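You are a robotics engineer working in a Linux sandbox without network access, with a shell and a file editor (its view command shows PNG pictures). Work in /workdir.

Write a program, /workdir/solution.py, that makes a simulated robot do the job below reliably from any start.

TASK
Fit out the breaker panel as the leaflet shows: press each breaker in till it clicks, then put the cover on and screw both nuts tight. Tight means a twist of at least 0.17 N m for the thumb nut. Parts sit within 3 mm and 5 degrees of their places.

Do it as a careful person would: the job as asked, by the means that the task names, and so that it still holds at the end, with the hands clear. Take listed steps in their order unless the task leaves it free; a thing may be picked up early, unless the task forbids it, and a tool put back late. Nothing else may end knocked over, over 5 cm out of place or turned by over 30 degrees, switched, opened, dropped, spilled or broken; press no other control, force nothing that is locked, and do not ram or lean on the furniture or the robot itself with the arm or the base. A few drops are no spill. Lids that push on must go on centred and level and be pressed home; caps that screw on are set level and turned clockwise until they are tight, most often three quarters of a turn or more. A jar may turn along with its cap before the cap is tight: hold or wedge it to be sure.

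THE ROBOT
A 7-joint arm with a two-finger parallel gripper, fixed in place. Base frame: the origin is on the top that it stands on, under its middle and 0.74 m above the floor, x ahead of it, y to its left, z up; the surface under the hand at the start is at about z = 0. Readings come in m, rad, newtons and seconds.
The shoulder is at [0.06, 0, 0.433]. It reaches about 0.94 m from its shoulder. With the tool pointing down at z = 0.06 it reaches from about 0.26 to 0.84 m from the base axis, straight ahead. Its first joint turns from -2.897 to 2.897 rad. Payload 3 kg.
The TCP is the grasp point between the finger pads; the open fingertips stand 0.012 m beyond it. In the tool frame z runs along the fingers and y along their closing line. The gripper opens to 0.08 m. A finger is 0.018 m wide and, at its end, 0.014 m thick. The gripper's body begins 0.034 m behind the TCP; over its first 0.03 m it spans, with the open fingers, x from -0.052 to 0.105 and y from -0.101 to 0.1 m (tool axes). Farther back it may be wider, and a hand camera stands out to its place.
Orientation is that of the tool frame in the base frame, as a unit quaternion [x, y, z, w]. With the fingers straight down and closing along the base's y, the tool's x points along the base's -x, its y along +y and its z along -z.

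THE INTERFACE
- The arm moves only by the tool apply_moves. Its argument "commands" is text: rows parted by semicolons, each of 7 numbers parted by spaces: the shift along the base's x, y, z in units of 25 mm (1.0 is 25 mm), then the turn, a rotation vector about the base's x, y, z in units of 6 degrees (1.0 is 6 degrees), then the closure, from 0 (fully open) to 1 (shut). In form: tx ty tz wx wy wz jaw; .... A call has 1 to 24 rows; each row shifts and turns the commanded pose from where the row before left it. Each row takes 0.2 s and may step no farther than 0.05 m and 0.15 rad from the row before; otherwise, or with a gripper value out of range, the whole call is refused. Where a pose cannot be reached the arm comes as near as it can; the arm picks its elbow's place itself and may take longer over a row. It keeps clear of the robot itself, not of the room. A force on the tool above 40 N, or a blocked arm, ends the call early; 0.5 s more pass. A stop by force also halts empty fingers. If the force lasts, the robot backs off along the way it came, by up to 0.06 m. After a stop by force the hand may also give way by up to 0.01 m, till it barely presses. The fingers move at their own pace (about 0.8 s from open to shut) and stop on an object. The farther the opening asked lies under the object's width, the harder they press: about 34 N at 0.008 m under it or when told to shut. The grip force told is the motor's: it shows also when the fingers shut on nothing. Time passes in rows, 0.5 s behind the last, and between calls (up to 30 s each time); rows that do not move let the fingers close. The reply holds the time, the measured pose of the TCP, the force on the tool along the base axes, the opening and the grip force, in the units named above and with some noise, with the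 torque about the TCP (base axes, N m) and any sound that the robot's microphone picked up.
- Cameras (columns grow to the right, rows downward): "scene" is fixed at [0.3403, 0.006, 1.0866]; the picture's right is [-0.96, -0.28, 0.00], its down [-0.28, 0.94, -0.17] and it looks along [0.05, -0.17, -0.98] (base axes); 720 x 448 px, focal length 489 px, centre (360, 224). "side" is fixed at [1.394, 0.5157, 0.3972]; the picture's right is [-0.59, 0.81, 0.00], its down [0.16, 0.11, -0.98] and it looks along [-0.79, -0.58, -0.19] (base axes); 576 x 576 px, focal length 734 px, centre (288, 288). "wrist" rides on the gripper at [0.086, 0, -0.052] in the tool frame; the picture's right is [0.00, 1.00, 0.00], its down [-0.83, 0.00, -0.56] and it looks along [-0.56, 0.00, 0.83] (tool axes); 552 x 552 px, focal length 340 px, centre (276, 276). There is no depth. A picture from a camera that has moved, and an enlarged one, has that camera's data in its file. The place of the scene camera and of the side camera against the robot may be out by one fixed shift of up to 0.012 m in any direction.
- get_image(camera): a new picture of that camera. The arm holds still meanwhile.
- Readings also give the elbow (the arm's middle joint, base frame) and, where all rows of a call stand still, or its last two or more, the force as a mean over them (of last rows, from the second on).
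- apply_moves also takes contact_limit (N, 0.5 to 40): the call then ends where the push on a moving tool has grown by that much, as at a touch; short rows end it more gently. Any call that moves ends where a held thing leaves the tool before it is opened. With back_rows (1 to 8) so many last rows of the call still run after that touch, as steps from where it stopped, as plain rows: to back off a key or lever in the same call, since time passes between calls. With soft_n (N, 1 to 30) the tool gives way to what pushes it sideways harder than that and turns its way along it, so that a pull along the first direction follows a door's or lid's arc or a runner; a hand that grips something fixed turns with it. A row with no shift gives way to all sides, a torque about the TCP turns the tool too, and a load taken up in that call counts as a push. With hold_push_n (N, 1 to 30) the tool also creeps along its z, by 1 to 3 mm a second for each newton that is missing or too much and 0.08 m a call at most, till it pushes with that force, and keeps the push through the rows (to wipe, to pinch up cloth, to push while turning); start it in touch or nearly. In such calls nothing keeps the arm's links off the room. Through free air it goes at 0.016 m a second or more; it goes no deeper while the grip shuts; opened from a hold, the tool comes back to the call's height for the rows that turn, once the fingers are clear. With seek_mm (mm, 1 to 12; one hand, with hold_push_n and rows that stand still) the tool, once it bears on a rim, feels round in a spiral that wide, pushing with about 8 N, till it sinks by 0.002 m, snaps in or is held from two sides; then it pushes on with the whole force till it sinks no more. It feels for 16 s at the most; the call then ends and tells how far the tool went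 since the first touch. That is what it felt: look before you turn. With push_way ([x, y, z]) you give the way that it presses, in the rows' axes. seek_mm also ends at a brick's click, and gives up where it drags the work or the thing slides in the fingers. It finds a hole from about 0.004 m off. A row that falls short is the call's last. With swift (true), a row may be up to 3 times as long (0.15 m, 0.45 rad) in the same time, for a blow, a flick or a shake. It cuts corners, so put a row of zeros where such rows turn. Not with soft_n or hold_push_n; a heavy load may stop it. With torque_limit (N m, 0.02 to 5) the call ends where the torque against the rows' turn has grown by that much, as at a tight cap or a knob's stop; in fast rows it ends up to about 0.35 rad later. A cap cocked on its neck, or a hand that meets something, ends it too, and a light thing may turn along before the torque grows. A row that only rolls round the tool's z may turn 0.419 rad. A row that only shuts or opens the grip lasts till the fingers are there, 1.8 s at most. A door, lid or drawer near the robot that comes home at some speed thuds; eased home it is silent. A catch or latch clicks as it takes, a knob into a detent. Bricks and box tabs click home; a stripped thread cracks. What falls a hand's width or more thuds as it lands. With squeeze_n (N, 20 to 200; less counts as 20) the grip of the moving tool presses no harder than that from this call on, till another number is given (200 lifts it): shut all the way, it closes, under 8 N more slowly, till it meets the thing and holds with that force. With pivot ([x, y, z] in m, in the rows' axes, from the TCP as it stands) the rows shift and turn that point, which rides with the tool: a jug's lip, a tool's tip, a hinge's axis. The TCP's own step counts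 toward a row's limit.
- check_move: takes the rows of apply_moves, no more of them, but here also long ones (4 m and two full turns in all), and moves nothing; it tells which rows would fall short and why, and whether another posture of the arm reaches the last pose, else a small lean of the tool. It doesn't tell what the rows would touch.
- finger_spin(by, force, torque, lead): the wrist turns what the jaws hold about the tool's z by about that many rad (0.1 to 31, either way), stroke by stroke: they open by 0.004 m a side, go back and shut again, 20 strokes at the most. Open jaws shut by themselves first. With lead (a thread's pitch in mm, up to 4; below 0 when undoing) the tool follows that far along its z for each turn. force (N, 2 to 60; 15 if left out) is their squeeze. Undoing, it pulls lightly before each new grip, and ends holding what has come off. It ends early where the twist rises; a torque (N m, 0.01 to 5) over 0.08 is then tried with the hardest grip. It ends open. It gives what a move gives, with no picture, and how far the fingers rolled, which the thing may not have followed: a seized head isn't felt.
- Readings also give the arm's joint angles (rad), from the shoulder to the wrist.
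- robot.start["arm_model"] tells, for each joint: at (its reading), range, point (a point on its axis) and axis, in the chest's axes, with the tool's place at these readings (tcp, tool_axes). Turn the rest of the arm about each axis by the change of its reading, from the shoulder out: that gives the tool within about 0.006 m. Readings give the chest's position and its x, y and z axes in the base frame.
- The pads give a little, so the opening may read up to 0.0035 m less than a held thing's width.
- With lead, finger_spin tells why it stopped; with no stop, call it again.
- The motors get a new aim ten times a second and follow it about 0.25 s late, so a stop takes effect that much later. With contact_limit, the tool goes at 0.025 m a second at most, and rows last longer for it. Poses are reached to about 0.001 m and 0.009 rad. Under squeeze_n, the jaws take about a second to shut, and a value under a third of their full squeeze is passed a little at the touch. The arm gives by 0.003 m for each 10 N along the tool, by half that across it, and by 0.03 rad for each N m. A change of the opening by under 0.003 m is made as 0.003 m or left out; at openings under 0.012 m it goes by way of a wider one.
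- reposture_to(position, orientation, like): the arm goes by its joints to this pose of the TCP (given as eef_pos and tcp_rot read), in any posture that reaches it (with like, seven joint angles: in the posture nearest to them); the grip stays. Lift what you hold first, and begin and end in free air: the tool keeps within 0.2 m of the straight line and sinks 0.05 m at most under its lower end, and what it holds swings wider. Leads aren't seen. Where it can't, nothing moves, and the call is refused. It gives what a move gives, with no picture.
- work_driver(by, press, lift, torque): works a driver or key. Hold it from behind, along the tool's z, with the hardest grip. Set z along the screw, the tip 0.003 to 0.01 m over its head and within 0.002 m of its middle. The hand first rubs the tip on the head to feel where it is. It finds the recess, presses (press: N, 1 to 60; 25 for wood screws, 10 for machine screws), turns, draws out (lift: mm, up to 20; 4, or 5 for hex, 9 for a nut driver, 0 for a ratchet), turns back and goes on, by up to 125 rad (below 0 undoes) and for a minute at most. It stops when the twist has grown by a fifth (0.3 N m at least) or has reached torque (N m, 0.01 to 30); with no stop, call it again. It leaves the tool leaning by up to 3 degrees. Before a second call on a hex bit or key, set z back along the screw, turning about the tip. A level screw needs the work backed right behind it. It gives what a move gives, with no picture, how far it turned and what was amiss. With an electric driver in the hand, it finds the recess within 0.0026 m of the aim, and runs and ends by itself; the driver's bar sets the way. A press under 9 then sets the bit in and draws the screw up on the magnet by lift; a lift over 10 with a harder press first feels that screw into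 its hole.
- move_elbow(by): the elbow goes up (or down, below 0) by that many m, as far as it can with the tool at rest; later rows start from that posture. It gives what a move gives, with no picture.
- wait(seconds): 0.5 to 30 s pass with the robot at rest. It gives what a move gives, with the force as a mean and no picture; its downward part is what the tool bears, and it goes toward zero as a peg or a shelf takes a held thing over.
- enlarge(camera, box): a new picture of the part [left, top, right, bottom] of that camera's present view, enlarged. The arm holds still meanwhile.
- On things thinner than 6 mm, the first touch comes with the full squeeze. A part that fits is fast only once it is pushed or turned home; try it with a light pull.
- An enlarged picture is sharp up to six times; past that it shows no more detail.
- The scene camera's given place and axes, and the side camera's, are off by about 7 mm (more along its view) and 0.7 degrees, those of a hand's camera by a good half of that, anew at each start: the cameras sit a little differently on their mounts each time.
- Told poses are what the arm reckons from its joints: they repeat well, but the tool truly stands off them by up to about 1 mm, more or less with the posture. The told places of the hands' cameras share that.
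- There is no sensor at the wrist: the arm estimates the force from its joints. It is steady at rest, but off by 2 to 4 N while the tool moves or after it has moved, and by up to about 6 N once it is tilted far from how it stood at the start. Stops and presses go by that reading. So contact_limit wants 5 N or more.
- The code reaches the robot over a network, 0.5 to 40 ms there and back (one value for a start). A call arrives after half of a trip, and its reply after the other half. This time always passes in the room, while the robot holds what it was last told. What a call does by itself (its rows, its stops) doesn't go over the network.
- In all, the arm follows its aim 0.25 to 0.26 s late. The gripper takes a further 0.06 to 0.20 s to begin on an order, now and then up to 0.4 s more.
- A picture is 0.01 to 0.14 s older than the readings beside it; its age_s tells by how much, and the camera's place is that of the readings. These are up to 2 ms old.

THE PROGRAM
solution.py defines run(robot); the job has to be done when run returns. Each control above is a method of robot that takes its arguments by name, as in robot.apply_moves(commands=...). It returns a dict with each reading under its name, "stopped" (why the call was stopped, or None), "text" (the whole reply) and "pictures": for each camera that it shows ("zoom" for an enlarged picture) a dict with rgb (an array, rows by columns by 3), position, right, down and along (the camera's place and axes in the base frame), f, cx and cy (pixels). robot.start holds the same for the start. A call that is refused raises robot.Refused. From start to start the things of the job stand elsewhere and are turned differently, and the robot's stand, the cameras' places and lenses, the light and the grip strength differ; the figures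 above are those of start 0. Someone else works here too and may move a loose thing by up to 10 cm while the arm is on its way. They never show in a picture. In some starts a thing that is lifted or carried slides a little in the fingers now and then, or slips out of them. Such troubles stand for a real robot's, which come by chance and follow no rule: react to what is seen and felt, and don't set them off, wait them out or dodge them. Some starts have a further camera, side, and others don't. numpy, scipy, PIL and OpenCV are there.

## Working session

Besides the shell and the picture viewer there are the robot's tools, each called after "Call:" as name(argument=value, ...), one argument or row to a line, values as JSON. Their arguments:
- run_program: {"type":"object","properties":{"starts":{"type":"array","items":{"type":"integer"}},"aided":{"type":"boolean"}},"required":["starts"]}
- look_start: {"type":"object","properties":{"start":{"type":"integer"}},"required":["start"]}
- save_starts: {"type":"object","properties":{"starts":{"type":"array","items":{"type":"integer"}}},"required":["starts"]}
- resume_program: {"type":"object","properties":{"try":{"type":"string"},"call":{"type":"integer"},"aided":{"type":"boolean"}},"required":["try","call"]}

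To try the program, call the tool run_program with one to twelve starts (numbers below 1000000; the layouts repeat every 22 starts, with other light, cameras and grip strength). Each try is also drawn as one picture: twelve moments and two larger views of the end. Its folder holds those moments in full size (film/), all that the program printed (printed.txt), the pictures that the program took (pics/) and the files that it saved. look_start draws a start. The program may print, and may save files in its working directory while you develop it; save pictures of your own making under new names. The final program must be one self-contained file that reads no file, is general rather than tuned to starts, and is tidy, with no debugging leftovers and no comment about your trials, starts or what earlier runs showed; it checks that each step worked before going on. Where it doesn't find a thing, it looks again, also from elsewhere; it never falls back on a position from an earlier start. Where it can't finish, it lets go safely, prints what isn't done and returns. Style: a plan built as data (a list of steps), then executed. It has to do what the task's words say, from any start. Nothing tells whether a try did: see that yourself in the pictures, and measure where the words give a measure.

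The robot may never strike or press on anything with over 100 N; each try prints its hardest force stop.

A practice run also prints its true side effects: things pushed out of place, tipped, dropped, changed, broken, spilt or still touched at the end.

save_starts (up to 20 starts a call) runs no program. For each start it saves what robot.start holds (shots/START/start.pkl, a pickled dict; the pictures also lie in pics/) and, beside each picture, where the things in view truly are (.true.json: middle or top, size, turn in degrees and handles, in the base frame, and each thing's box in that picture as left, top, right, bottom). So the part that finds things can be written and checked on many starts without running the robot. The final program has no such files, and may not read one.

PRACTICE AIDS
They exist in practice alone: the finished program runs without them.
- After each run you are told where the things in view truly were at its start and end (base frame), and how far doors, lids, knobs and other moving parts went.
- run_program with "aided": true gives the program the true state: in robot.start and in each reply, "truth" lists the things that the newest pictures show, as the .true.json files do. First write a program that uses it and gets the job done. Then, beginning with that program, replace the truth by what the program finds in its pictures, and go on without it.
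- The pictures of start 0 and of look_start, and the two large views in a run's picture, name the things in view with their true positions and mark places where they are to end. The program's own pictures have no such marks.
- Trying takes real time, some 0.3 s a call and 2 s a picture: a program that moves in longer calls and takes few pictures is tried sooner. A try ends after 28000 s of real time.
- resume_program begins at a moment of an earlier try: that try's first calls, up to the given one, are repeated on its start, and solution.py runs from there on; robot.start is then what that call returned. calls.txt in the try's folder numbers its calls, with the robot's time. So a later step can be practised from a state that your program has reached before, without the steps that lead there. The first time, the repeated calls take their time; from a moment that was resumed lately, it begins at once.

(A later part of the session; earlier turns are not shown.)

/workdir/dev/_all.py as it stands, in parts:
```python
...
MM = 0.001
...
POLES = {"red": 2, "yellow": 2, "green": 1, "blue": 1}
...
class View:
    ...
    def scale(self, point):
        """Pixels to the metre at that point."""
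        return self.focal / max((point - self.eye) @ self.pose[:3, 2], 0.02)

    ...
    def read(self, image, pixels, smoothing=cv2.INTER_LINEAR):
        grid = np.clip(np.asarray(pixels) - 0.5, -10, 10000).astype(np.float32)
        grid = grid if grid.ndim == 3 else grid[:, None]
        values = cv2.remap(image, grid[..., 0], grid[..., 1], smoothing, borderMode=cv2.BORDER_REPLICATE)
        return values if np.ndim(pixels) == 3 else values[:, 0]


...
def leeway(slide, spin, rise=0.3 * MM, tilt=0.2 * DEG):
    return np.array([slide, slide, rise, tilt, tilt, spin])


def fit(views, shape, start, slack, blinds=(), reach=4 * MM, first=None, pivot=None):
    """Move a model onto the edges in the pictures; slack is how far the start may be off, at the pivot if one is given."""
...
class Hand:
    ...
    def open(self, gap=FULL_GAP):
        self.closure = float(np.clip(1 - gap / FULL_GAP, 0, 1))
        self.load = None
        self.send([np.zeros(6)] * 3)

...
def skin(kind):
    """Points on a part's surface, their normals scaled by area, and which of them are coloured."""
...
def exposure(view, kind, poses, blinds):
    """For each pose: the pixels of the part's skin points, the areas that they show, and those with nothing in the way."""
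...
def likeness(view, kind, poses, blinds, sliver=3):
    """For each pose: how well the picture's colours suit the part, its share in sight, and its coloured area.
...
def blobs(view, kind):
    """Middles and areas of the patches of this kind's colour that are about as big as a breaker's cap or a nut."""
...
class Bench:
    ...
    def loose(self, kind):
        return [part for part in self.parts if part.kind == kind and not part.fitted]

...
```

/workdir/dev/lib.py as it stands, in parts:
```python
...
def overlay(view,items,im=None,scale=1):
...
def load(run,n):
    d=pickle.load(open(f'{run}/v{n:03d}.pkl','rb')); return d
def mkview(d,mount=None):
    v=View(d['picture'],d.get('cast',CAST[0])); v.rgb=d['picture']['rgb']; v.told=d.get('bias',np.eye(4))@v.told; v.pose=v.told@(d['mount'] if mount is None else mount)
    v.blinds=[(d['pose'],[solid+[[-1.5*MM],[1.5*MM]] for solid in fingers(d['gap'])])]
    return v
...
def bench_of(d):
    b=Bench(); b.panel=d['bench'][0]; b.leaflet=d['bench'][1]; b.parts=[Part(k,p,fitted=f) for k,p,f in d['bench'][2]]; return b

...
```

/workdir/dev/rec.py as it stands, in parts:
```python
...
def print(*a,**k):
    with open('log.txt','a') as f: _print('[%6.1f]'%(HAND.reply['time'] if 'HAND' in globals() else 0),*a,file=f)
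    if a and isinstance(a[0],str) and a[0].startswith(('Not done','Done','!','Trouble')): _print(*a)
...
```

```bash
cd /workdir; cat dev/sumlog.py; cut -c1-200 runs/033_start21/log.txt | grep -v 'reposture_to' | tail -120
```

```text
import sys,re,glob
for r in sorted(glob.glob('/workdir/runs/%s_*'%sys.argv[1]),key=lambda r:int(r.split('start')[1])):
    L=open(r+'/log.txt').read().splitlines(); print('==',r.split('/')[-1],len([l for l in L if '] pick' in l]),'picks')
    for l in L:
        show=any(k in l for k in('Trouble','Not done','slid?','limit at 40','out of reach','heard: ','sought','Refused','blocked','left the tool')) and not ('heard: snap ' in l and '|' not in l)
        if 'hover v' in l and ('False' in l): show=True
        if 'stands v' in l and ('False' in l): show=True
        if 'missing' in l and '[]' not in l: show=True
        m=re.search(r'in hand v \d+ (\S+) \d+ \[([^\]]*)\]',l)
        if m:
            a=[abs(float(x)) for x in m[2].split()]
            if float(m[1])<.62 or max(a[:3])>1.6 or max(a[3:])>1.6: show=True
        m=re.search(r'after \w+ v \d+ (\S+) \d+ \[([^\]]*)\]',l)
        if m:
            a=[abs(float(x)) for x in m[2].split()]
            if float(m[1])<.65 or max(a[:3])>1.3 or max(a[3:])>1.3: show=True
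        m=re.search(r'(nut touch|  touch|laid) (\S+)',l)
        if m and float(m[2])>{'nut touch':7,'  touch':3,'laid':1.5}[m[1]]: show=True
        if show: print(l[:int(sys.argv[2]) if len(sys.argv)>2 else 190])
[2895.0]    made out blue 0.485 False [0.8264 0.3504 0.0357] 0.003
[2895.0] pick blue w 0.025 lean 29.999 cost 1.182 play 0.014 roll 0.0 at [0.8264 0.3504 0.0357] astray
[2909.2]   hover v 517 False 1.0 [0. 0. 0. 0. 0. 0.]
[2920.7]    groups 3 [(3, array([0.826, 0.35 , 0.056]))]
[2920.7]     tumbled 0.725 [0.46, 0.39, 0.34, 0.33, 0.33, 0.32, 0.18, 0.14] 0.647 538
[2920.7]    made out blue 0.459 True [0.8266 0.3508 0.0358] 0.001
[2920.7] pick blue w 0.025 lean 30.0 cost 1.191 play 0.014 roll 0.0 at [0.8266 0.3508 0.0358] 
[2935.3]   hover v 522 False 1.0 [0. 0. 0. 0. 0. 0.]
[2946.8]    groups 3 [(3, array([0.826, 0.35 , 0.058]))]
[2946.8]     tumbled 0.711 [0.48, 0.48, 0.47, 0.34, 0.32, 0.24, 0.14, 0.14] 0.683 553
[2946.8]    made out blue 0.484 True [0.8262 0.3509 0.0366] 0.001
[2946.8] pick blue w 0.025 lean 30.0 cost 1.335 play 0.014 roll 0.0 at [0.8262 0.3509 0.0366] 
[2961.3]   hover v 527 False 1.0 [0. 0. 0. 0. 0. 0.]
[2972.1]    groups 3 [(3, array([0.826, 0.35 , 0.058]))]
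[2972.1]     tumbled 0.749 [0.48, 0.46, 0.42, 0.42, 0.26, 0.19, 0.18, 0.17] 0.69 554
[2972.1]    made out blue 0.482 True [0.8261 0.3501 0.0364] 0.002
[2972.1] pick blue w 0.025 lean 29.999 cost 1.326 play 0.014 roll 0.0 at [0.8261 0.3501 0.0364] 
[2986.0]   hover v 532 False 1.0 [0. 0. 0. 0. 0. 0.]
[2996.8]    groups 3 [(3, array([0.827, 0.35 , 0.056]))]
[2996.8]     tumbled 0.73 [0.42, 0.41, 0.35, 0.35, 0.3, 0.27, 0.16, 0.14] 0.632 533
[2996.8]    made out blue 0.423 False [0.8267 0.3505 0.0353] 0.007
[2996.8] pick blue w 0.025 lean 30.0 cost 1.199 play 0.014 roll 0.0 at [0.8267 0.3505 0.0353] astray
[3010.8]   hover v 537 False 1.0 [0. 0. 0. 0. 0. 0.]
[3021.8]    groups 3 [(3, array([0.827, 0.35 , 0.059]))]
[3021.8]     tumbled 0.739 [0.52, 0.52, 0.52, 0.42, 0.31, 0.28, 0.26, 0.25] 0.767 537
[3021.8]    made out blue 0.525 True [0.8265 0.3506 0.037 ] 0.003
[3021.8] pick blue w 0.025 lean 29.999 cost 1.335 play 0.014 roll 0.0 at [0.8265 0.3506 0.037 ] 
[3036.0]   hover v 542 False 1.0 [0. 0. 0. 0. 0. 0.]
[3046.8]    groups 3 [(3, array([0.827, 0.35 , 0.059]))]
[3046.8]     tumbled 0.748 [0.49, 0.49, 0.45, 0.39, 0.39, 0.19, 0.18, 0.18] 0.75 545
[3046.8]    made out blue 0.492 True [0.8266 0.3506 0.0373] 0.003
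[3046.8] pick blue w 0.025 lean 30.0 cost 1.329 play 0.014 roll 0.0 at [0.8266 0.3506 0.0373] 
[3062.0]   hover v 547 False 1.0 [0. 0. 0. 0. 0. 0.]
[3072.7]    groups 3 [(3, array([0.826, 0.35 , 0.059]))]
[3072.7]     tumbled 0.732 [0.52, 0.51, 0.51, 0.43, 0.27, 0.25, 0.23, 0.21] 0.763 537
[3072.7]    made out blue 0.515 True [0.8264 0.3506 0.0368] 0.002
[3072.7] pick blue w 0.025 lean 29.999 cost 1.334 play 0.014 roll 0.0 at [0.8264 0.3506 0.0368] 
[3088.3]   hover v 552 False 1.0 [0. 0. 0. 0. 0. 0.]
[3099.2]    groups 3 [(3, array([0.827, 0.35 , 0.059]))]
[3099.2]     tumbled 0.75 [0.5, 0.49, 0.49, 0.49, 0.24, 0.2, 0.14, 0.12] 0.715 536
[3099.2]    made out blue 0.502 True [0.8265 0.3506 0.0368] 0.001
[3099.2] pick blue w 0.025 lean 30.0 cost 1.335 play 0.014 roll 0.0 at [0.8265 0.3506 0.0368] 
[3113.5]   hover v 557 False 1.0 [0. 0. 0. 0. 0. 0.]
[3124.4]    groups 3 [(3, array([0.827, 0.351, 0.058]))]
[3124.4]     tumbled 0.714 [0.42, 0.41, 0.4, 0.3, 0.28, 0.25, 0.22, 0.17] 0.616 547
[3124.4]    made out blue 0.425 True [0.8263 0.3504 0.0377] 0.004
[3124.4] pick blue w 0.025 lean 30.0 cost 1.308 play 0.014 roll 0.0 at [0.8263 0.3504 0.0377] 
[3138.4]   hover v 562 False 1.0 [0. 0. 0. 0. 0. 0.]
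[3149.4]    groups 3 [(3, array([0.827, 0.35 , 0.06 ]))]
[3149.4]     tumbled 0.741 [0.49, 0.49, 0.47, 0.44, 0.44, 0.27, 0.2, 0.19] 0.754 540
[3149.4]    made out blue 0.495 True [0.8268 0.3504 0.0372] 0.005
[3149.4] pick blue w 0.025 lean 29.998 cost 1.341 play 0.014 roll 0.0 at [0.8268 0.3504 0.0372] 
[3164.0]   hover v 567 False 1.0 [0. 0. 0. 0. 0. 0.]
[3175.6]    groups 3 [(3, array([0.827, 0.351, 0.059]))]
[3175.6]     tumbled 0.731 [0.49, 0.49, 0.49, 0.49, 0.48, 0.25, 0.22, 0.19] 0.743 537
[3175.6]    made out blue 0.492 True [0.8265 0.3508 0.037 ] 0.006
[3175.6] Trouble with the blue breaker in slot 8: the blue part could not be taken up.
[3185.6] grips for seat [np.float64(0.0), np.float64(0.65)] 2
[3185.6] pick blue w 0.025 lean 29.999 cost 1.337 play 0.014 roll 0.0 at [0.8265 0.3508 0.037 ] 
[3195.3]   hover v 572 False 1.0 [0. 0. 0. 0. 0. 0.]
[3207.2]    groups 3 [(3, array([0.827, 0.35 , 0.06 ]))]
[3207.2]     tumbled 0.741 [0.52, 0.51, 0.45, 0.25, 0.25, 0.15, 0.1, 0.1] 0.758 541
[3207.2]    made out blue 0.518 True [0.8266 0.3507 0.0374] 0.002
[3207.2] pick blue w 0.025 lean 29.999 cost 1.33 play 0.014 roll 0.0 at [0.8266 0.3507 0.0374] 
[3226.3]   hover v 577 False 1.0 [0. 0. 0. 0. 0. 0.]
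[3238.1]    groups 3 [(3, array([0.826, 0.35 , 0.059]))]
[3238.1]     tumbled 0.748 [0.55, 0.54, 0.54, 0.48, 0.47, 0.26, 0.17, 0.16] 0.802 540
[3238.1]    made out blue 0.547 True [0.8264 0.3504 0.037 ] 0.002
[3238.1] pick blue w 0.025 lean 29.999 cost 1.327 play 0.014 roll 0.0 at [0.8264 0.3504 0.037 ] 
[3253.1]   hover v 582 False 1.0 [0. 0. 0. 0. 0. 0.]
[3264.8]    groups 3 [(3, array([0.826, 0.35 , 0.057]))]
[3264.8]     tumbled 0.715 [0.48, 0.45, 0.43, 0.36, 0.35, 0.18, 0.17, 0.16] 0.675 548
[3264.8]    made out blue 0.477 True [0.8263 0.3505 0.0362] 0.003
[3264.8] pick blue w 0.025 lean 30.0 cost 1.345 play 0.014 roll 0.0 at [0.8263 0.3505 0.0362] 
[3279.9]   hover v 587 False 1.0 [0. 0. 0. 0. 0. 0.]
[3291.7]    groups 3 [(3, array([0.827, 0.35 , 0.06 ]))]
[3291.7]     tumbled 0.727 [0.49, 0.49, 0.43, 0.28, 0.26, 0.26, 0.22, 0.15] 0.725 540
[3291.7]    made out blue 0.49 True [0.8265 0.3507 0.0374] 0.002
[3291.7] pick blue w 0.025 lean 30.0 cost 1.327 play 0.014 roll 0.0 at [0.8265 0.3507 0.0374] 
[3308.3]   hover v 592 False 1.0 [0. 0. 0. 0. 0. 0.]
[3321.2]    groups 3 [(3, array([0.827, 0.35 , 0.059]))]
[3321.2]     tumbled 0.729 [0.52, 0.51, 0.48, 0.43, 0.37, 0.25, 0.2, 0.16] 0.76 537
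[3321.2]    made out blue 0.517 True [0.8265 0.3506 0.0367] 0.004
[3321.2] pick blue w 0.025 lean 29.998 cost 1.354 play 0.014 roll 0.0 at [0.8265 0.3506 0.0367] 
[3339.0]   hover v 597 False 1.0 [0. 0. 0. 0. 0. 0.]
[3351.6]    groups 3 [(3, array([0.827, 0.35 , 0.058]))]
[3351.6]     tumbled 0.719 [0.49, 0.49, 0.48, 0.48, 0.25, 0.22, 0.17, 0.15] 0.737 539
[3351.6]    made out blue 0.49 True [0.8266 0.3504 0.0366] 0.004
[3351.6] pick blue w 0.025 lean 30.0 cost 1.348 play 0.014 roll 0.0 at [0.8266 0.3504 0.0366] 
[3370.9]   hover v 602 False 1.0 [0. 0. 0. 0. 0. 0.]
[3383.5]    groups 3 [(3, array([0.826, 0.35 , 0.058]))]
[3383.5]     tumbled 0.721 [0.49, 0.49, 0.3, 0.29, 0.25, 0.24, 0.17, 0.15] 0.701 554
[3383.5]    made out blue 0.49 True [0.8265 0.3508 0.0368] 0.003
[3383.5] pick blue w 0.025 lean 30.0 cost 1.343 play 0.014 roll 0.0 at [0.8265 0.3508 0.0368] 
[3400.3]   hover v 607 False 1.0 [0. 0. 0. 0. 0. 0.]
[3413.1]    groups 3 [(3, array([0.827, 0.35 , 0.059]))]
[3413.1]     tumbled 0.731 [0.52, 0.52, 0.51, 0.51, 0.28, 0.25, 0.19, 0.18] 0.778 540
[3413.1]    made out blue 0.52 True [0.8264 0.3505 0.0369] 0.001
[3413.1] pick blue w 0.025 lean 29.999 cost 1.332 play 0.014 roll 0.0 at [0.8264 0.3505 0.0369] 
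[3433.8]   hover v 612 False 1.0 [0. 0. 0. 0. 0. 0.]
[3445.3]    groups 3 [(3, array([0.827, 0.35 , 0.06 ]))]
[3445.3]     tumbled 0.739 [0.53, 0.53, 0.53, 0.37, 0.26, 0.21, 0.2, 0.14] 0.759 539
[3445.3]    made out blue 0.526 True [0.8267 0.3505 0.0371] 0.004
[3445.3] pick blue w 0.025 lean 29.999 cost 1.341 play 0.014 roll 0.0 at [0.8267 0.3505 0.0371] 
[3461.4]   hover v 617 False 1.0 [0. 0. 0. 0. 0. 0.]
[3473.1]    groups 3 [(3, array([0.826, 0.35 , 0.059]))]
[3473.1]     tumbled 0.746 [0.54, 0.54, 0.52, 0.37, 0.25, 0.22, 0.16, 0.13] 0.803 538
[3473.1]    made out blue 0.542 True [0.8263 0.3506 0.0368] 0.003
[3473.1] pick blue w 0.025 lean 29.998 cost 1.332 play 0.014 roll 0.0 at [0.8263 0.3506 0.0368] 
[3492.2]   hover v 622 False 1.0 [0. 0. 0. 0. 0. 0.]
[3504.3]    groups 3 [(3, array([0.826, 0.35 , 0.058]))]
[3504.3]     tumbled 0.742 [0.49, 0.49, 0.43, 0.43, 0.34, 0.24, 0.22, 0.19] 0.7 552
[3504.3]    made out blue 0.49 True [0.8263 0.3506 0.037 ] 0.005
[3504.3] pick blue w 0.025 lean 29.999 cost 1.325 play 0.014 roll 0.0 at [0.8263 0.3506 0.037 ] 
[3522.5]   hover v 627 False 1.0 [0. 0. 0. 0. 0. 0.]
[3534.3]    groups 3 [(3, array([0.827, 0.351, 0.06 ]))]
[3534.3]     tumbled 0.721 [0.49, 0.49, 0.44, 0.39, 0.33, 0.27, 0.24, 0.19] 0.72 543
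[3534.3]    made out blue 0.49 True [0.8265 0.3509 0.0375] 0.005
[3534.3] Trouble with the blue breaker in slot 8: the blue part could not be taken up.
[3542.7] Not done: the blue breaker in slot 8, the cover, the front nut, the back nut.
```

```bash
cd /workdir; cat > dev/t_21.py <<'E'
exec(open('dev/lib.py').read())
run='runs/033_start21'
ims=[]
for n in (123,128,125,126):
    d=load(run,n); v=mkview(d); b=bench_of(d)
    ims.append(overlay(v,[(p.shape,p.pose) for p in b.parts if not p.fitted and p.kind=='blue']))
    print(n,[(p.kind,p.middle) for p in b.parts if p.kind=='blue'])
    for p in b.loose('blue'):
        blinds=b.blinds(p)
        print(likeness(v,'blue',p.pose[None],blinds), fit([v],p.shape,p.pose,leeway(5*MM,.1,MM),blinds).support, blobs(v,'blue'))
        pts,nn,col=skin('blue'); px,shown,free=exposure(v,'blue',p.pose[None],blinds)
        t=v.read(v.tint,px)[0]-v.cast
        for w in (col,~col):
            k=w&(shown[0]>0); print(np.percentile(t[k],[10,50,90],axis=0))
cv2.imwrite('v/a.png',np.vstack([np.hstack(ims[:2]),np.hstack(ims[2:])]))
print(d['cast'])
E
python3 dev/t_21.py
```

```text
123 [('blue', array([0.535, 0.119, 0.051])), ('blue', array([0.827, 0.351, 0.037]))]
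(array([0.244]), array([1.]), array([2843.425])) 0.7052035 [(array([276.407, 336.053]), np.int32(2610))]
[[ 3.505 -0.819 -0.138]
 [ 4.684 -0.676 -0.126]
 [ 4.898 -0.261 -0.075]]
[[ 3.318 -0.271 -0.096]
 [ 3.395  0.224  0.025]
 [ 3.961  0.254  0.078]]
128 [('blue', array([0.535, 0.119, 0.051])), ('blue', array([0.827, 0.35 , 0.037]))]
(array([0.281]), array([1.]), array([2846.561])) 0.6797386 [(array([277.156, 359.444]), np.int32(2574))]
[[ 3.512 -0.765 -0.143]
 [ 4.725 -0.651 -0.132]
 [ 4.905 -0.336 -0.073]]
[[ 3.303 -0.198 -0.084]
 [ 3.408  0.206  0.001]
 [ 4.011  0.246  0.072]]
125 [('blue', array([0.535, 0.119, 0.051]))]
126 [('blue', array([0.535, 0.119, 0.051]))]
[0.    0.087 0.016]
```

View /workdir/v/a.png

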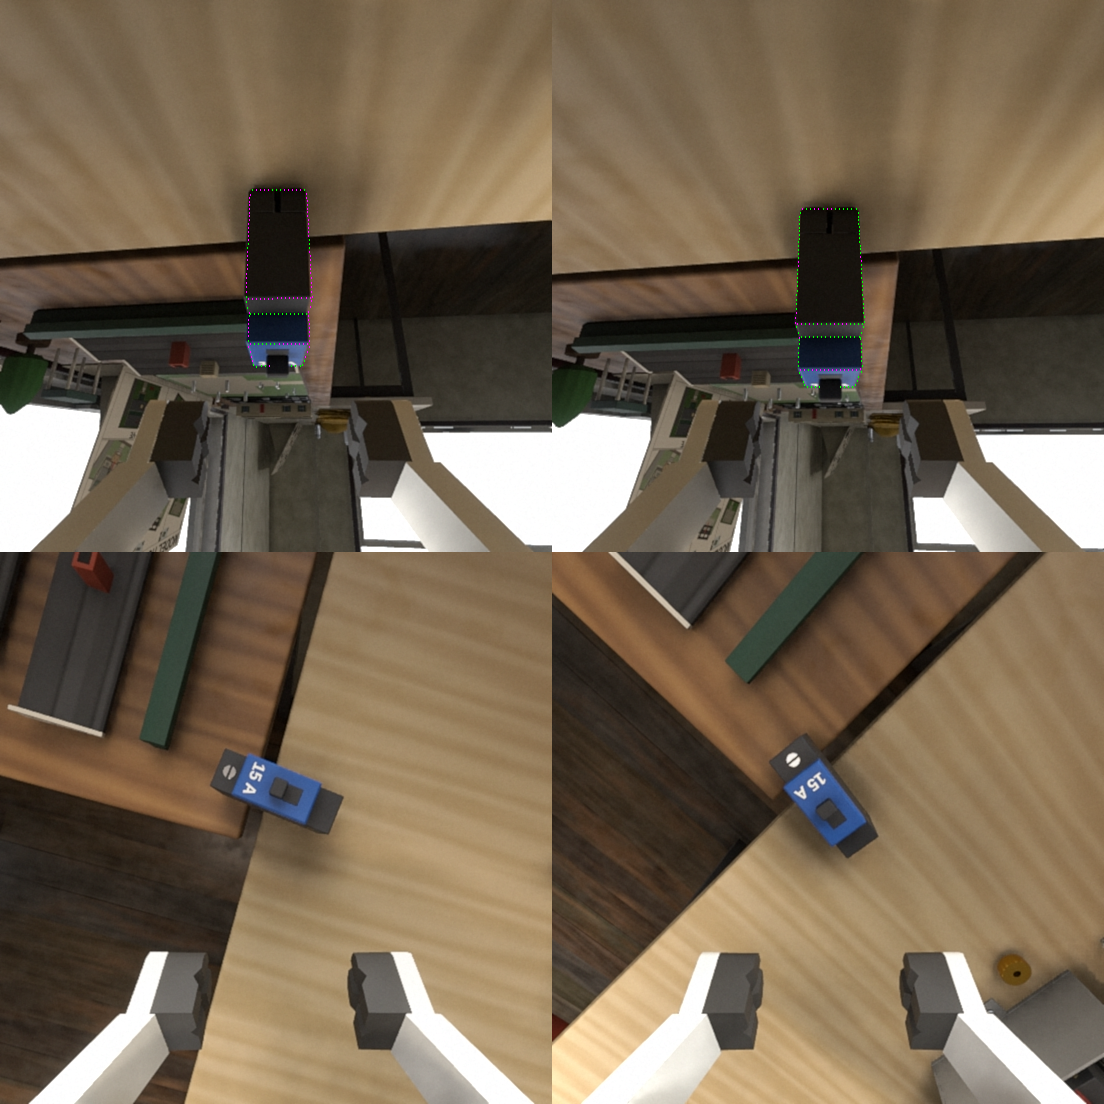

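```bash
cd /workdir; cut -c1-200 runs/033_start21/log.txt | grep -v 'reposture_to' | head -150 | cut -c1-180
```

```text
[  23.0] far look 0.938 [ 7.69 -6.76  8.58  0.17 -0.01 -0.09]
[  79.5] calibrated 9 [-1.11 -2.28  7.38  0.1   0.02  0.09] [ 525.77  109.57    0.77   -0.17    0.03 -135.03]
[ 103.1]    groups 3 [(3, array([0.827, 0.351, 0.061]))]
[ 103.1]     tumbled 0.767 [0.47, 0.46, 0.3, 0.29, 0.29, 0.28, 0.21, 0.17] 0.643 539
[ 103.1]    made out blue 0.466 True [0.8267 0.3505 0.0374] 0.011
[ 103.1] missing []
[ 103.1] grips for seat [np.float64(0.0), np.float64(0.58)] 2
[ 103.1] pick red w 0.044 lean 20.378 cost 1.332 play 0.014 roll 0.0 at [0.5347 0.4048 0.0246] 
[ 122.8]   hover v 24 True 0.648 [ 0.43  1.99  0.94 -0.01  0.05 -0.06]
[ 130.7]   shut 0.044 42.1 [ 1.7 -1.9 -1.7] [ 0.28  0.63  0.1  -0.26 -0.18  0.02]
[ 132.9]   in hand v 25 0.952 105 [ 0.42 -0.23 -0.69  0.11 -0.09  0.11] gap 0.044 [ 0.4 -0.3 -4.7]
[ 139.6]   in hand v 26 1.0 105 [-0.33  0.01  0.27  0.15  0.08  0.24] gap 0.044 [-1.2  0.2 -4.4]
[ 143.7]    [apply_moves t=145.7] stopped in row 6: the force on the tool changed by as much as was asked; the commanded pose now lies on the row's line, as far along as the tool g
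[ 146.8]   put [-0.194   0.5035 -0.7381] [-0.6 -1.1 -0.7]
[ 151.2]   stands v 27 True 0.534 [-0.02 -0.23 -1.01 -0.   -0.01 -0.25]
[ 151.2] pick red w 0.044 lean 0.01 cost 0.003 play 0.014 roll 0.0 at [0.4943 0.4386 0.0368] 
[ 159.3]   hover v 28 True 0.619 [ 0.42  0.44 -0.34  0.02 -0.02  0.15]
[ 166.8]   shut 0.044 42.0 [-0.1  1.9 -0.1] [ 0.01 -0.39 -0.28  0.02  0.08 -0.22]
[ 169.1]   in hand v 29 0.848 373 [-0.63 -0.14 -0.22  0.14 -0.39  0.31] gap 0.044 [-0.4  0.2 -2.7]
[ 180.0]   in hand v 30 0.715 372 [ 0.22 -0.06 -0.28  0.03 -0.24  0.02] gap 0.044 [-0.6  0.3 -1.7]
[ 180.0]   panel 0.925 407 [ 0.16  0.59 -0.01  0.    0.   -0.07]
[ 185.8]   in hand v 31 0.742 373 [-0.13 -0.01  0.09 -0.07  0.55  0.06] gap 0.044 [ 0.3 -0.2 -2.8]
[ 185.8]   panel 0.936 318 [-0.03  0.33  0.2  -0.    0.   -0.04]
[ 188.2]    [apply_moves t=190.1] stopped in row 6: the force on the tool changed by as much as was asked; the commanded pose now lies on the row's line, as far along as the tool g
[ 191.2]   touch 1.291 [ 0.1  0.1 -0.1]
[ 196.8]    [apply_moves t=197.8] heard: snap  [-5.3, -2.6, 21.1]
[ 197.8]   pressed True -0.109 [-5.3 -2.6 21.1]
[ 204.6] after red v 32 0.832 309 [-0.2   0.17  0.92  0.05  0.32 -0.27]
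[ 204.6] grips for seat [np.float64(0.0), np.float64(0.57)] 2
[ 204.6] pick green w 0.044 lean 30.126 cost 1.385 play 0.014 roll 0.0 at [0.3513 0.3156 0.0133] 
[ 214.3]   hover v 33 True 0.578 [-0.89  0.2  -0.55  0.01  0.05 -0.01]
[ 221.8]   shut 0.043 41.7 [ 1.4  0.4 -0.1] [-0.99 -0.99  0.11  0.04  0.33  0.12]
[ 224.1]   in hand v 34 0.935 114 [ 0.06 -0.07  0.14 -0.25 -0.45 -0.34] gap 0.043 [-1.  -0.8 -4. ]
[ 232.8]   in hand v 35 0.991 114 [-0.21 -0.09  0.16 -0.01  0.06 -0.1 ] gap 0.043 [-1.6 -1.4 -0.7]
[ 238.9]   put [-0.0702  0.1634 -0.6368] [-2.4 -0.9  4.3]
[ 243.1]   stands v 36 True 0.578 [0. 0. 0. 0. 0. 0.]
[ 243.1] pick green w 0.044 lean 0.0 cost 0.002 play 0.014 roll 0.0 at [0.4942 0.4384 0.0378] 
[ 249.8]   hover v 37 True 0.541 [ 0.85  0.65 -1.69  0.01  0.02 -0.37]
[ 257.5]   shut 0.043 41.6 [ 0.4 -0.6  0.5] [-0.43 -0.25  0.37 -0.01  0.02  0.43]
[ 259.7]   in hand v 38 0.737 330 [-0.09 -0.24 -1.21 -0.05 -0.23 -0.2 ] gap 0.043 [-0.8 -0.2 -2.8]
[ 271.9]   in hand v 39 0.717 330 [ 0.04 -0.16 -0.13 -0.2   0.14 -0.12] gap 0.043 [-0.2  0.6 -2.6]
[ 271.9]   panel 0.932 502 [-0.13  0.29  0.21  0.   -0.   -0.05]
[ 277.9]   in hand v 40 0.744 330 [-0.03  0.11  0.13  0.15  0.12 -0.09] gap 0.043 [ 0.6 -1.9 -2. ]
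[ 277.9]   panel 0.921 342 [-0.05  0.2   0.13 -0.01 -0.   -0.05]
[ 279.9]    [apply_moves t=281.8] stopped in row 6: the force on the tool changed by as much as was asked; the commanded pose now lies on the row's line, as far along as the tool g
[ 282.9]   touch 0.986 [-0.9 -0.3  0.3]
[ 289.5]    [apply_moves t=290.4] heard: snap  [-12.5, -4.5, 26.4]
[ 290.4]   pressed True -0.414 [-12.5  -4.5  26.4]
[ 296.9] after green v 41 0.697 262 [-0.18  0.19 -0.12 -0.03 -0.34 -0.23]
[ 296.9] grips for seat [np.float64(0.0), np.float64(0.56)] 2
[ 296.9] pick blue w 0.044 lean 20.067 cost 4.566 play 0.014 roll 0.0 at [0.6558 0.3408 0.0116] 
[ 308.5]   hover v 42 True 0.627 [ 0.16 -2.03 -0.29 -0.07  0.02 -0.06]
[ 315.8]   shut 0.044 42.2 [-1.   0.8 -1.2] [-0.05 -0.44  0.15 -0.12 -0.11  0.09]
[ 318.0]   in hand v 43 0.829 193 [-2.15  0.09  0.79  0.28 -0.68 -0.06] gap 0.044 [ 0.  -0.2 -3. ]
[ 328.6]   slid? 0.693 0.962 [-3.02  0.24  1.42 -0.39  4.77 -0.44]
[ 328.6]   in hand v 44 0.962 156 [-3.02  0.24  1.42 -0.39  4.77 -0.44] gap 0.044 [-2.  -1.1 -2. ]
[ 336.2]   put [-0.1679 -0.227  -3.1938] [-1.5 -0.5  0.7]
[ 340.4]   stands v 46 False 0.627 [0. 0. 0. 0. 0. 0.]
[ 340.4] pick blue w 0.044 lean 0.0 cost 0.001 play 0.014 roll 0.0 at [0.4942 0.4384 0.0378] 
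[ 346.5]   hover v 47 True 0.629 [ 4.95  0.57 -1.41  0.03  0.03  0.37]
[ 346.5] pick blue w 0.044 lean 0.037 cost 0.001 play 0.014 roll 0.0 at [0.4893 0.4396 0.0364] 
[ 349.6]   hover v 48 True 0.623 [ 0.28 -0.23 -0.45  0.01  0.04 -0.09]
[ 356.4]   shut 0.043 42.0 [-0.7  1.8  0.5] [-0.28  0.51  0.21  0.42 -0.02  0.32]
[ 358.6]   in hand v 49 0.696 330 [ 0.17 -0.18 -1.   -0.31 -0.02 -0.05] gap 0.043 [ 0.   0.2 -1. ]
[ 370.0]   in hand v 50 0.729 332 [ 0.4  -0.04 -0.36 -0.06 -0.26 -0.06] gap 0.043 [-0.1  1.4 -2. ]
[ 370.0]   panel 0.934 504 [ 0.03  0.26  0.16 -0.   -0.   -0.07]
[ 375.9]   in hand v 51 0.746 330 [-0.33 -0.07  0.33 -0.09  0.41 -0.08] gap 0.043 [-0.9 -0.7  0.2]
[ 375.9]   panel 0.911 412 [-0.02  0.47  0.13  0.01 -0.01 -0.07]
[ 377.8]    [apply_moves t=379.6] stopped in row 6: the force on the tool changed by as much as was asked; the commanded pose now lies on the row's line, as far along as the tool g
[ 380.7]   touch 0.971 [-0.1 -0.1 -0.7]
[ 383.6]    [apply_moves t=384.5] heard: snap  [-4.8, -1.1, 12.5]
[ 384.5]   pressed True -0.129 [-4.8 -1.1 12.5]
[ 390.9] after blue v 52 0.725 261 [-0.08 -0.03  0.03 -0.15 -0.28  0.04]
[ 390.9] grips for seat [np.float64(0.0), np.float64(0.55)] 2
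[ 390.9] pick green w 0.065 lean 0.221 cost 1.084 play 0.014 roll 0.0 at [0.7726 0.2094 0.0123] 
[ 402.6]   hover v 53 True 0.867 [0.26 0.77 0.18 0.12 0.01 0.  ]
[ 409.6]   shut 0.065 42.2 [ 0.3 -0.3 -0.8] [ 1.26 -0.29  0.59  0.33  0.04  0.24]
[ 411.8]   in hand v 54 0.819 273 [-1.58 -0.28 -0.36 -0.33 -0.43  0.05] gap 0.065 [ 0.6 -1.  -2.4]
[ 424.8]   in hand v 55 0.819 272 [-0.07 -0.    0.01 -0.14  0.11 -0.13] gap 0.065 [-0.4 -1.2 -2.4]
[ 431.9]   put [ 0.6547  1.003  -0.7782] [ 0.3 -2.4  1. ]
[ 436.2]   stands v 56 True 0.827 [-0.83 -0.12  1.31  0.18 -0.03  0.12]
[ 436.2] pick green w 0.044 lean 30.029 cost 1.807 play 0.014 roll 0.0 at [0.4942 0.4397 0.0122] 
[ 449.8]   hover v 57 True 0.622 [ 0.24  0.04 -1.18  0.27  0.01 -0.02]
[ 457.2]   shut 0.043 42.3 [ 0.1 -0.6 -1. ] [-0.51 -0.87  0.2   0.1   0.06  0.27]
[ 459.4]   in hand v 58 0.887 115 [ 0.14 -0.11 -0.3  -0.02 -0.34  0.06] gap 0.043 [-1.1 -1.4 -2.8]
[ 469.1]   in hand v 59 0.982 114 [-0.34 -0.    0.25 -0.04  0.03 -0.21] gap 0.043 [ 0.8 -1.  -1. ]
[ 473.3]    [apply_moves t=474.8] stopped in row 5: the force on the tool changed by as much as was asked; the commanded pose now lies on the row's line, as far along as the tool g
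[ 476.0]   put [ 0.0375  0.6443 -0.5157] [1.4 0.  0.3]
[ 480.2]   stands v 60 True 0.707 [-1.37  0.31 -0.9  -0.05  0.05 -0.25]
[ 480.2] pick green w 0.044 lean 0.071 cost 0.001 play 0.014 roll 0.0 at [0.4934 0.4395 0.0369] 
[ 487.6]   hover v 61 True 0.746 [ 0.54 -0.88 -1.24 -0.04  0.07 -0.05]
[ 494.5]   shut 0.043 41.8 [-0.9 -0.8 -0.3] [-0.95  0.   -0.38  0.06  0.01  0.08]
[ 496.7]   in hand v 62 0.87 335 [ 1.07 -0.13 -1.17 -0.03 -0.16  0.07] gap 0.043 [ 0.3 -0.5 -2.7]
[ 507.2]   in hand v 63 0.687 331 [-0.37 -0.09  0.39 -0.05  0.26 -0.03] gap 0.043 [-1.1 -0.4 -0.7]
[ 507.2]   panel 0.931 474 [-0.25  0.48  0.23 -0.   -0.   -0.01]
[ 513.2]   in hand v 64 0.731 331 [ 0.16 -0.01 -0.08 -0.01 -0.08 -0.07] gap 0.043 [-0.8  0.5 -1.9]
[ 513.2]   panel 0.878 446 [-0.14  0.35 -0.   -0.   -0.01 -0.07]
[ 515.2]    [apply_moves t=516.9] stopped in row 6: the force on the tool changed by as much as was asked; the commanded pose now lies on the row's line, as far along as the tool g
[ 518.1]   touch 1.074 [ 0.  -0.5 -1.7]
[ 523.7]    [apply_moves t=524.6] heard: snap  [-8.4, -2.4, 22.6]
[ 524.6]   pressed True -0.226 [-8.4 -2.4 22.6]
[ 531.1] after green v 65 0.758 262 [-0.24  0.2  -0.06  0.01 -0.07 -0.22]
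[ 531.1] grips for seat [np.float64(0.0), np.float64(0.53)] 2
[ 531.1] pick yellow w 0.065 lean 0.235 cost 0.831 play 0.014 roll 0.0 at [0.394  0.2029 0.0259] 
[ 547.0]   hover v 66 True 0.654 [-0.69  0.02 -0.41  0.1  -0.04  0.08]
[ 553.8]   shut 0.065 42.6 [ 0.5  0.8 -0.3] [ 0.19  0.44 -0.1  -0.05 -0.01 -0.07]
[ 556.0]   in hand v 67 0.777 474 [-0.3   0.12  0.22 -0.14 -0.27 -0.23] gap 0.065 [-0.5  0.7 -2.7]
[ 564.4]   in hand v 68 0.853 474 [-0.05 -0.06  0.05  0.07 -0.01  0.08] gap 0.065 [ 1.  -0.3 -3. ]
[ 568.5]    [apply_moves t=570.9] stopped in row 6: the force on the tool changed by as much as was asked; the commanded pose now lies on the row's line, as far along as the tool g
[ 572.0]   put [ 0.663   0.3157 -0.4855] [-0.8  1.5 -2.5]
[ 576.2]   stands v 69 True 0.672 [-0.89 -0.19 -0.51 -0.35 -0.03 -0.19]
[ 576.2] pick yellow w 0.044 lean 20.028 cost 1.333 play 0.014 roll 0.0 at [0.4945 0.4388 0.0248] 
[ 585.4]   hover v 70 True 0.508 [-0.21 -0.19 -1.32  0.2  -0.01 -0.04]
[ 592.2]   shut 0.044 41.3 [-1.1 -0.8  1.5] [ 1.14 -0.11 -0.45 -0.06 -0.14 -0.06]
[ 594.4]   in hand v 71 0.912 102 [-0.81 -0.27 -0.41  0.11 -0.33 -0.18] gap 0.044 [-1.4  0.4 -2.9]
[ 599.6]   in hand v 72 0.99 104 [-0.09  0.03  0.45  0.19 -0.26  0.17] gap 0.044 [-3.3 -1.5 -3. ]
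[ 603.7]    [apply_moves t=605.5] stopped in row 6: the force on the tool changed by as much as was asked; the commanded pose now lies on the row's line, as far along as the tool g
[ 606.7]   put [ 0.3832  0.5208 -0.419 ] [-2.3 -1.5 -0.9]
[ 610.9]   stands v 73 True 0.506 [-0.16 -0.51 -0.99  0.    0.03 -0.14]
[ 610.9] pick yellow w 0.044 lean 0.026 cost 0.001 play 0.014 roll 0.0 at [0.4945 0.4388 0.0368] 
[ 617.2]   hover v 74 True 0.618 [ 0.28  0.39 -0.49 -0.01 -0.02  0.2 ]
[ 624.0]   shut 0.044 41.7 [-0.8 -1.   0.4] [-0.17 -0.09 -0.12 -0.07 -0.45  0.21]
[ 626.2]   in hand v 75 0.807 376 [-0.11 -0.21 -0.58  0.05 -0.01  0.07] gap 0.044 [-1.  -1.8 -3.2]
[ 639.4]   in hand v 76 0.66 376 [ 0.22 -0.04 -0.16 -0.02 -0.24  0.15] gap 0.044 [ 0.2  0.  -3.1]
[ 639.4]   panel 0.952 494 [-0.3   0.03  0.02 -0.    0.   -0.06]
[ 645.5]   in hand v 77 0.742 376 [-0.1   0.16  0.1   0.2   0.3  -0.31] gap 0.044 [-0.2  1.  -3.5]
[ 645.5]   panel 0.861 437 [-0.3   0.2  -0.22 -0.    0.01 -0.05]
[ 647.5]    [apply_moves t=649.4] stopped in row 6: the force on the tool changed by as much as was asked; the commanded pose now lies on the row's line, as far along as the tool g
[ 650.5]   touch 1.297 [ 0.2 -1.  -1.1]
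[ 656.1]    [apply_moves t=657.0] heard: snap  [-8.6, -2.0, 22.3]
[ 657.0]   pressed True 0.197 [-8.6 -2.  22.3]
[ 663.7] after yellow v 78 0.733 314 [-1.36 -0.94  1.48 -0.67  1.66 -0.1 ]
[ 675.7]    groups 3 [(3, array([0.489, 0.074, 0.07 ]))]
[ 675.7]     tumbled 0.804 [0.33, 0.33, 0.27, 0.27, 0.27, 0.26, 0.22, 0.21] 0.464 597
[ 712.6]    groups 3 [(3, array([0.489, 0.074, 0.07 ]))]
[ 712.6]     tumbled 0.803 [0.39, 0.32, 0.27, 0.24, 0.24, 0.22, 0.22, 0.21] 0.546 634
[ 757.5] Trouble with the yellow breaker in slots 6 and 7: it does not sit in its place.
[ 759.7] grips for seat [np.float64(0.0), np.float64(0.53)] 2
[ 771.6]    groups 3 [(3, array([0.489, 0.075, 0.068]))]
[ 771.6]     tumbled 0.837 [0.54, 0.52, 0.33, 0.31, 0.24, 0.22, 0.21, 0.2] 0.708 753
[ 771.6]    made out yellow 0.538 False [0.4904 0.0736 0.0509] 0.005
[ 771.6] pick yellow w 0.044 lean 0.005 cost 0.305 play 0.014 roll 0.0 at [0.4904 0.0736 0.0509] astray
[ 788.4]   hover v 106 True 1.0 [0. 0. 0. 0. 0. 0.]
[ 795.8]   shut 0.044 41.9 [-3.6 -0.6  2.2] [ 0.48 -0.34  0.72 -0.27 -0.24 -0.34]
[ 795.8]   lift [0.   0.   0.09]
[ 795.8]    [apply_moves t=799.0] heard: pop  [-0.6, -1.2, -4.2]
[ 799.0]   in hand v 107 0.65 375 [-0.84 -0.19 -0.7   0.14  0.22  0.5 ] gap 0.044 [-0.6 -1.2 -4.2]
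[ 802.0]   in hand v 108 0.674 375 [ 0.16 -0.07 -0.15 -0.1  -0.26  0.15] gap 0.044 [-0.4 -0.3 -4.9]
[ 802.0]   panel 0.935 497 [-0.48  0.1  -0.16 -0.    0.   -0.04]
[ 808.1]   in hand v 109 0.704 375 [-0.07  0.1   0.07  0.19  0.27 -0.17] gap 0.044 [ 0.1 -1.8 -1.4]
```

```bash
cd /workdir; cat > dev/t_body.py <<'E'
exec(open('dev/lib.py').read())
import re
import matplotlib; matplotlib.use('Agg'); import matplotlib.pyplot as plt
E
python3 -c "import matplotlib" 2>&1; cat > dev/t_body.py <<'E'
exec(open('dev/lib.py').read())
import re
for run in sorted(glob.glob('runs/033_*')+glob.glob('runs/029_*')):
    L=open(run+'/log.txt').read()
    ns=[int(x) for x in re.findall(r'(?:hover|stands) v (\d+)',L)][:40]
    T=[];TAB=[]
    for n in ns:
        d=load(run,n); v=mkview(d); b=bench_of(d)
        for p in b.parts:
            if p.fitted or p.kind not in POLES: continue
            blinds=b.blinds(p)
            if v.scale(p.middle)<1300: continue
            if fit([v],p.shape,p.pose,leeway(1*MM,.02,MM),blinds,2*MM).support<.6: continue
            pts,nn,col=skin(p.kind); px,shown,free=exposure(v,p.kind,p.pose[None],blinds)
            t=v.read(v.tint,px)[0]-v.cast
            T.append(t[~col&(shown[0]>20)])
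    T=np.concatenate(T)
    print(run,d['cast'])
    for lo,hi in((0,3.3),(3.3,3.6),(3.6,3.9),(3.9,4.2),(4.2,4.6),(4.6,9)):
        k=(T[:,0]>lo)&(T[:,0]<hi)
        if k.sum()>10: print('   ',lo,hi,k.sum(),np.percentile(T[k,1],[5,50,90,97]),np.percentile(T[k,2],[3,50,97]))
E
python3 dev/t_body.py
```

```text
Traceback (most recent call last):
  File "<string>", line 1, in <module>
    import matplotlib
ModuleNotFoundError: No module named 'matplotlib'
runs/029_start0 [ 0.     0.067 -0.016]
    3.3 3.6 41 [-0.569  0.062  0.155  0.53 ] [-0.132  0.006  0.27 ]
    3.6 3.9 159 [-0.199 -0.053  0.069  0.213] [-0.065 -0.006  0.091]
    3.9 4.2 333 [-0.193 -0.013  0.096  0.179] [-0.063 -0.006  0.054]
    4.2 4.6 303 [-0.226 -0.105  0.094  0.159] [-0.064 -0.02   0.061]
    4.6 9 74 [-0.188 -0.08   0.111  0.15 ] [-0.047  0.008  0.069]
runs/029_start11 [ 0.    -0.065 -0.034]
    0 3.3 28 [-0.005  0.109  0.171  0.21 ] [-0.073  0.008  0.088]
    3.3 3.6 92 [-0.141  0.128  0.223  0.303] [-0.105  0.016  0.121]
    3.6 3.9 362 [-0.131  0.062  0.181  0.234] [-0.076 -0.007  0.079]
    3.9 4.2 490 [-0.169 -0.069  0.067  0.307] [-0.074 -0.021  0.05 ]
    4.2 4.6 496 [-0.104 -0.069 -0.008  0.235] [-0.063 -0.022  0.052]
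    4.6 9 126 [-0.078 -0.058  0.059  0.176] [-0.035 -0.009  0.051]
runs/029_start12 [ 0.     0.037 -0.047]
    0 3.3 754 [0.035 0.087 0.129 0.161] [-0.044  0.03   0.124]
    3.3 3.6 96 [-0.104  0.111  0.162  0.179] [-0.087 -0.027  0.805]
    3.6 3.9 735 [-0.073 -0.022  0.079  0.139] [-0.05  -0.017  0.023]
    3.9 4.2 637 [-0.122 -0.078 -0.005  0.013] [-0.048 -0.024  0.011]
    4.2 4.6 1129 [-0.125 -0.08  -0.06  -0.032] [-0.052 -0.032 -0.011]
    4.6 9 189 [-0.132 -0.119 -0.066  0.105] [-0.057 -0.033  0.048]
runs/029_start14 [ 0.    0.11 -0.02]
    0 3.3 17 [-0.013  0.11   0.202  0.241] [-0.141  0.029  0.201]
    3.3 3.6 30 [-0.026  0.078  0.15   0.165] [-0.077  0.009  0.083]
    3.6 3.9 287 [-0.115  0.096  0.203  0.262] [-0.077 -0.     0.062]
    3.9 4.2 367 [-0.152 -0.024  0.167  0.284] [-0.068 -0.019  0.066]
    4.2 4.6 181 [-0.11  -0.052  0.091  0.205] [-0.057 -0.015  0.068]
    4.6 9 38 [-0.103 -0.085  0.113  0.148] [-0.038 -0.007  0.04 ]
runs/029_start8 [ 0.     0.01  -0.047]
    0 3.3 55 [-0.001  0.134  0.186  0.221] [-0.043  0.02   0.075]
    3.3 3.6 157 [-0.084  0.085  0.171  0.231] [-0.037  0.007  0.053]
    3.6 3.9 458 [-0.069  0.025  0.158  0.214] [-0.059 -0.013  0.045]
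    3.9 4.2 131 [-0.068 -0.018  0.121  0.326] [-0.04  -0.018  0.068]
    4.2 4.6 243 [-0.082 -0.053  0.013  0.149] [-0.039 -0.013  0.023]
    4.6 9 46 [-0.099 -0.063  0.109  0.182] [-0.027 -0.011  0.034]
runs/029_start9 [ 0.     0.095 -0.015]
    0 3.3 59 [0.019 0.255 0.611 0.786] [-0.043  0.072  0.292]
    3.3 3.6 168 [-0.017  0.168  0.297  0.351] [-0.055  0.023  0.136]
    3.6 3.9 259 [-0.014  0.121  0.26   0.309] [-0.043  0.008  0.069]
    3.9 4.2 394 [-0.055  0.064  0.246  0.32 ] [-0.052 -0.008  0.066]
    4.2 4.6 357 [-0.074 -0.023  0.256  0.472] [-0.062 -0.028  0.07 ]
    4.6 9 100 [-0.129 -0.057  0.059  0.139] [-0.042 -0.028  0.043]
runs/033_start11 [ 0.    -0.061 -0.034]
    3.3 3.6 100 [-0.086  0.113  0.217  0.23 ] [-0.084 -0.     0.071]
    3.6 3.9 625 [-0.152  0.068  0.173  0.219] [-0.073  0.001  0.078]
    3.9 4.2 700 [-0.159  0.017  0.127  0.212] [-0.063 -0.007  0.065]
    4.2 4.6 874 [-0.142 -0.074 -0.037  0.07 ] [-0.059 -0.023  0.025]
    4.6 9 41 [-0.083 -0.046  0.121  0.232] [-0.12  -0.004  0.081]
runs/033_start12 [ 0.     0.037 -0.043]
    0 3.3 16 [-0.007  0.134  0.239  0.258] [-0.062  0.015  0.079]
    3.3 3.6 171 [-0.039  0.066  0.134  0.2  ] [-0.057  0.     0.05 ]
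    3.6 3.9 401 [-0.036  0.084  0.233  0.289] [-0.053 -0.005  0.07 ]
    3.9 4.2 103 [-0.021  0.029  0.295  0.398] [-0.054 -0.008  0.101]
    4.2 4.6 103 [-0.091 -0.049  0.275  0.353] [-0.061 -0.034  0.054]
    4.6 9 47 [-0.134 -0.122  0.102  0.152] [-0.168 -0.033 -0.003]
runs/033_start16 [ 0.     0.001 -0.011]
    3.3 3.6 36 [-0.467  0.09   0.162  0.188] [-0.132 -0.011  0.106]
    3.6 3.9 215 [-0.011  0.103  0.157  0.18 ] [-0.094 -0.005  0.053]
    3.9 4.2 403 [-0.14   0.062  0.128  0.25 ] [-0.07  -0.012  0.065]
    4.2 4.6 431 [-0.151 -0.051  0.017  0.131] [-0.067 -0.023  0.045]
    4.6 9 195 [-0.069 -0.038 -0.01   0.046] [-0.043 -0.007  0.027]
runs/033_start19 [ 0.     0.085 -0.029]
    0 3.3 76 [-0.037  0.166  0.252  0.697] [-0.035  0.016  0.209]
    3.3 3.6 331 [-0.057  0.108  0.306  0.761] [-0.047  0.008  0.288]
    3.6 3.9 585 [-0.033  0.105  0.283  0.371] [-0.05  -0.001  0.082]
    3.9 4.2 160 [-0.104  0.001  0.207  0.304] [-0.047 -0.016  0.074]
    4.2 4.6 233 [-0.082 -0.031  0.033  0.176] [-0.037 -0.02   0.021]
    4.6 9 32 [-0.072 -0.064  0.207  0.224] [-0.029 -0.016  0.047]
runs/033_start20 [ 0.     0.14  -0.017]
    0 3.3 22 [-0.188  0.003  0.091  0.157] [-0.114 -0.019  0.089]
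    3.3 3.6 70 [-0.091  0.006  0.227  0.27 ] [-0.063 -0.005  0.061]
    3.6 3.9 482 [-0.113 -0.006  0.146  0.243] [-0.065 -0.013  0.052]
    3.9 4.2 540 [-0.128  0.03   0.195  0.28 ] [-0.055 -0.015  0.072]
    4.2 4.6 239 [-0.088 -0.012  0.195  0.299] [-0.062 -0.013  0.09 ]
    4.6 9 76 [-0.126 -0.058  0.173  0.278] [-0.028 -0.01   0.052]
runs/033_start21 [0.    0.087 0.016]
    0 3.3 94 [-0.033  0.22   0.272  0.29 ] [-0.118  0.044  0.103]
    3.3 3.6 197 [0.095 0.199 0.251 0.276] [-0.043  0.033  0.117]
    3.6 3.9 222 [-0.024  0.178  0.257  0.295] [-0.065  0.022  0.08 ]
    3.9 4.2 206 [-0.108  0.004  0.221  0.235] [-0.052 -0.006  0.055]
    4.2 4.6 322 [-0.095 -0.056  0.052  0.264] [-0.047 -0.024  0.063]
    4.6 9 23 [-0.107 -0.03   0.278  0.303] [-0.047 -0.028  0.065]
```

```bash
cd /workdir; cat dev/t_things.py | head -60; cat dev/t_any.py | head -50; ls runs | cut -d_ -f1 | uniq -c | tr '\n' ' '; df -h . | tail -1
```

```text
exec(open('/workdir/dev/lib.py').read())
P=pickle.load(open('dev/panels.pkl','rb'))
print(type(P), list(P)[:3] if isinstance(P,dict) else len(P))
import collections
D=collections.defaultdict(list)
for s in range(22):
    if s==8: continue
    p=P[s]; p=p if isinstance(p,np.ndarray) else p[0]
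    for t in truth(s):
        c=carry(inverse(p),t['centre']); D[t['name']].append([s,*c[:2],t['foot_top_z'][0],t['foot_top_z'][1],*t['size']])
for k,v in D.items():
    v=np.array(v); print(k,len(v),'X',v[:,1].min().round(2),v[:,1].max().round(2),'Y',v[:,2].min().round(2),v[:,2].max().round(2),'z',v[:,3].min(),v[:,4].max(),v[0,5:])
exec(open('/workdir/dev/lib.py').read())
import re,sys
quiet='-v' not in sys.argv
if quiet: dbg=lambda *a:None
kinds=sys.argv[1].split(','); tiles=[]
for s in [a for a in sys.argv[2:] if a[0]!='-']:
    run=f'runs/026_start{s}'; V0=[load(run,k) for k in range(1,5)]; extra=[]; odd=0
    for l in open(run+'/log.txt'):
        m=re.search(r"SAMPLE (\w+) (\d+) (\d+) speed (\S+) bottom (\S+) from \[([^\]]*)\] (.*)",l)
        if not m: continue
        kind=m[1]; t=eval(m[7]); a=int(m[2])
        if not t or (kind=='nut')!=('nut' in kinds): continue
        D=[load(run,k) for k in range(a+1,a+4)]; b=bench_of(D[0]); CAST[0]=colour_cast([mkview(d,D[0]['mount']) for d in V0],b.panel); b.parts+=extra
        V=[mkview(d) for d in D]; t0=time.time(); p=b.make_out(V,kind)
        if p is None: print(s,kind,a,'NONE',t['tilt']); tiles.append(cv2.resize(V[0].rgb[...,::-1],(368,368))); continue
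        if kind!='nut': extra.append(p)
        print(s,kind,a,'off',((p.middle-t['centre'])*1000).round(1),'tilt',round(np.degrees(np.arccos(p.pose[2,2]))),t['tilt'],'%.0fs'%(time.time()-t0),flush=True)
        tiles.append(cv2.resize(overlay(V[0],[(p.shape,p.pose)]),(368,368),interpolation=cv2.INTER_AREA))
while len(tiles)%4: tiles.append(0*tiles[0])
cv2.imwrite('v/any_%s.png'%sys.argv[2],np.vstack([np.hstack(tiles[k:k+4]) for k in range(0,len(tiles),4)]))
      1 003       1 004       1 005       1 006       1 007       1 008      10 009       1 010       1 011       1 012       1 013       1 014       1 015       1 016       1 017       1 018       1 019       4 020       4 021       1 022       1 023       1 024       6 025       6 026       1 027       6 028       6 029       1 030       1 031       6 032       6 033 /dev/vda        252G  9.7G   72G  12% /
```

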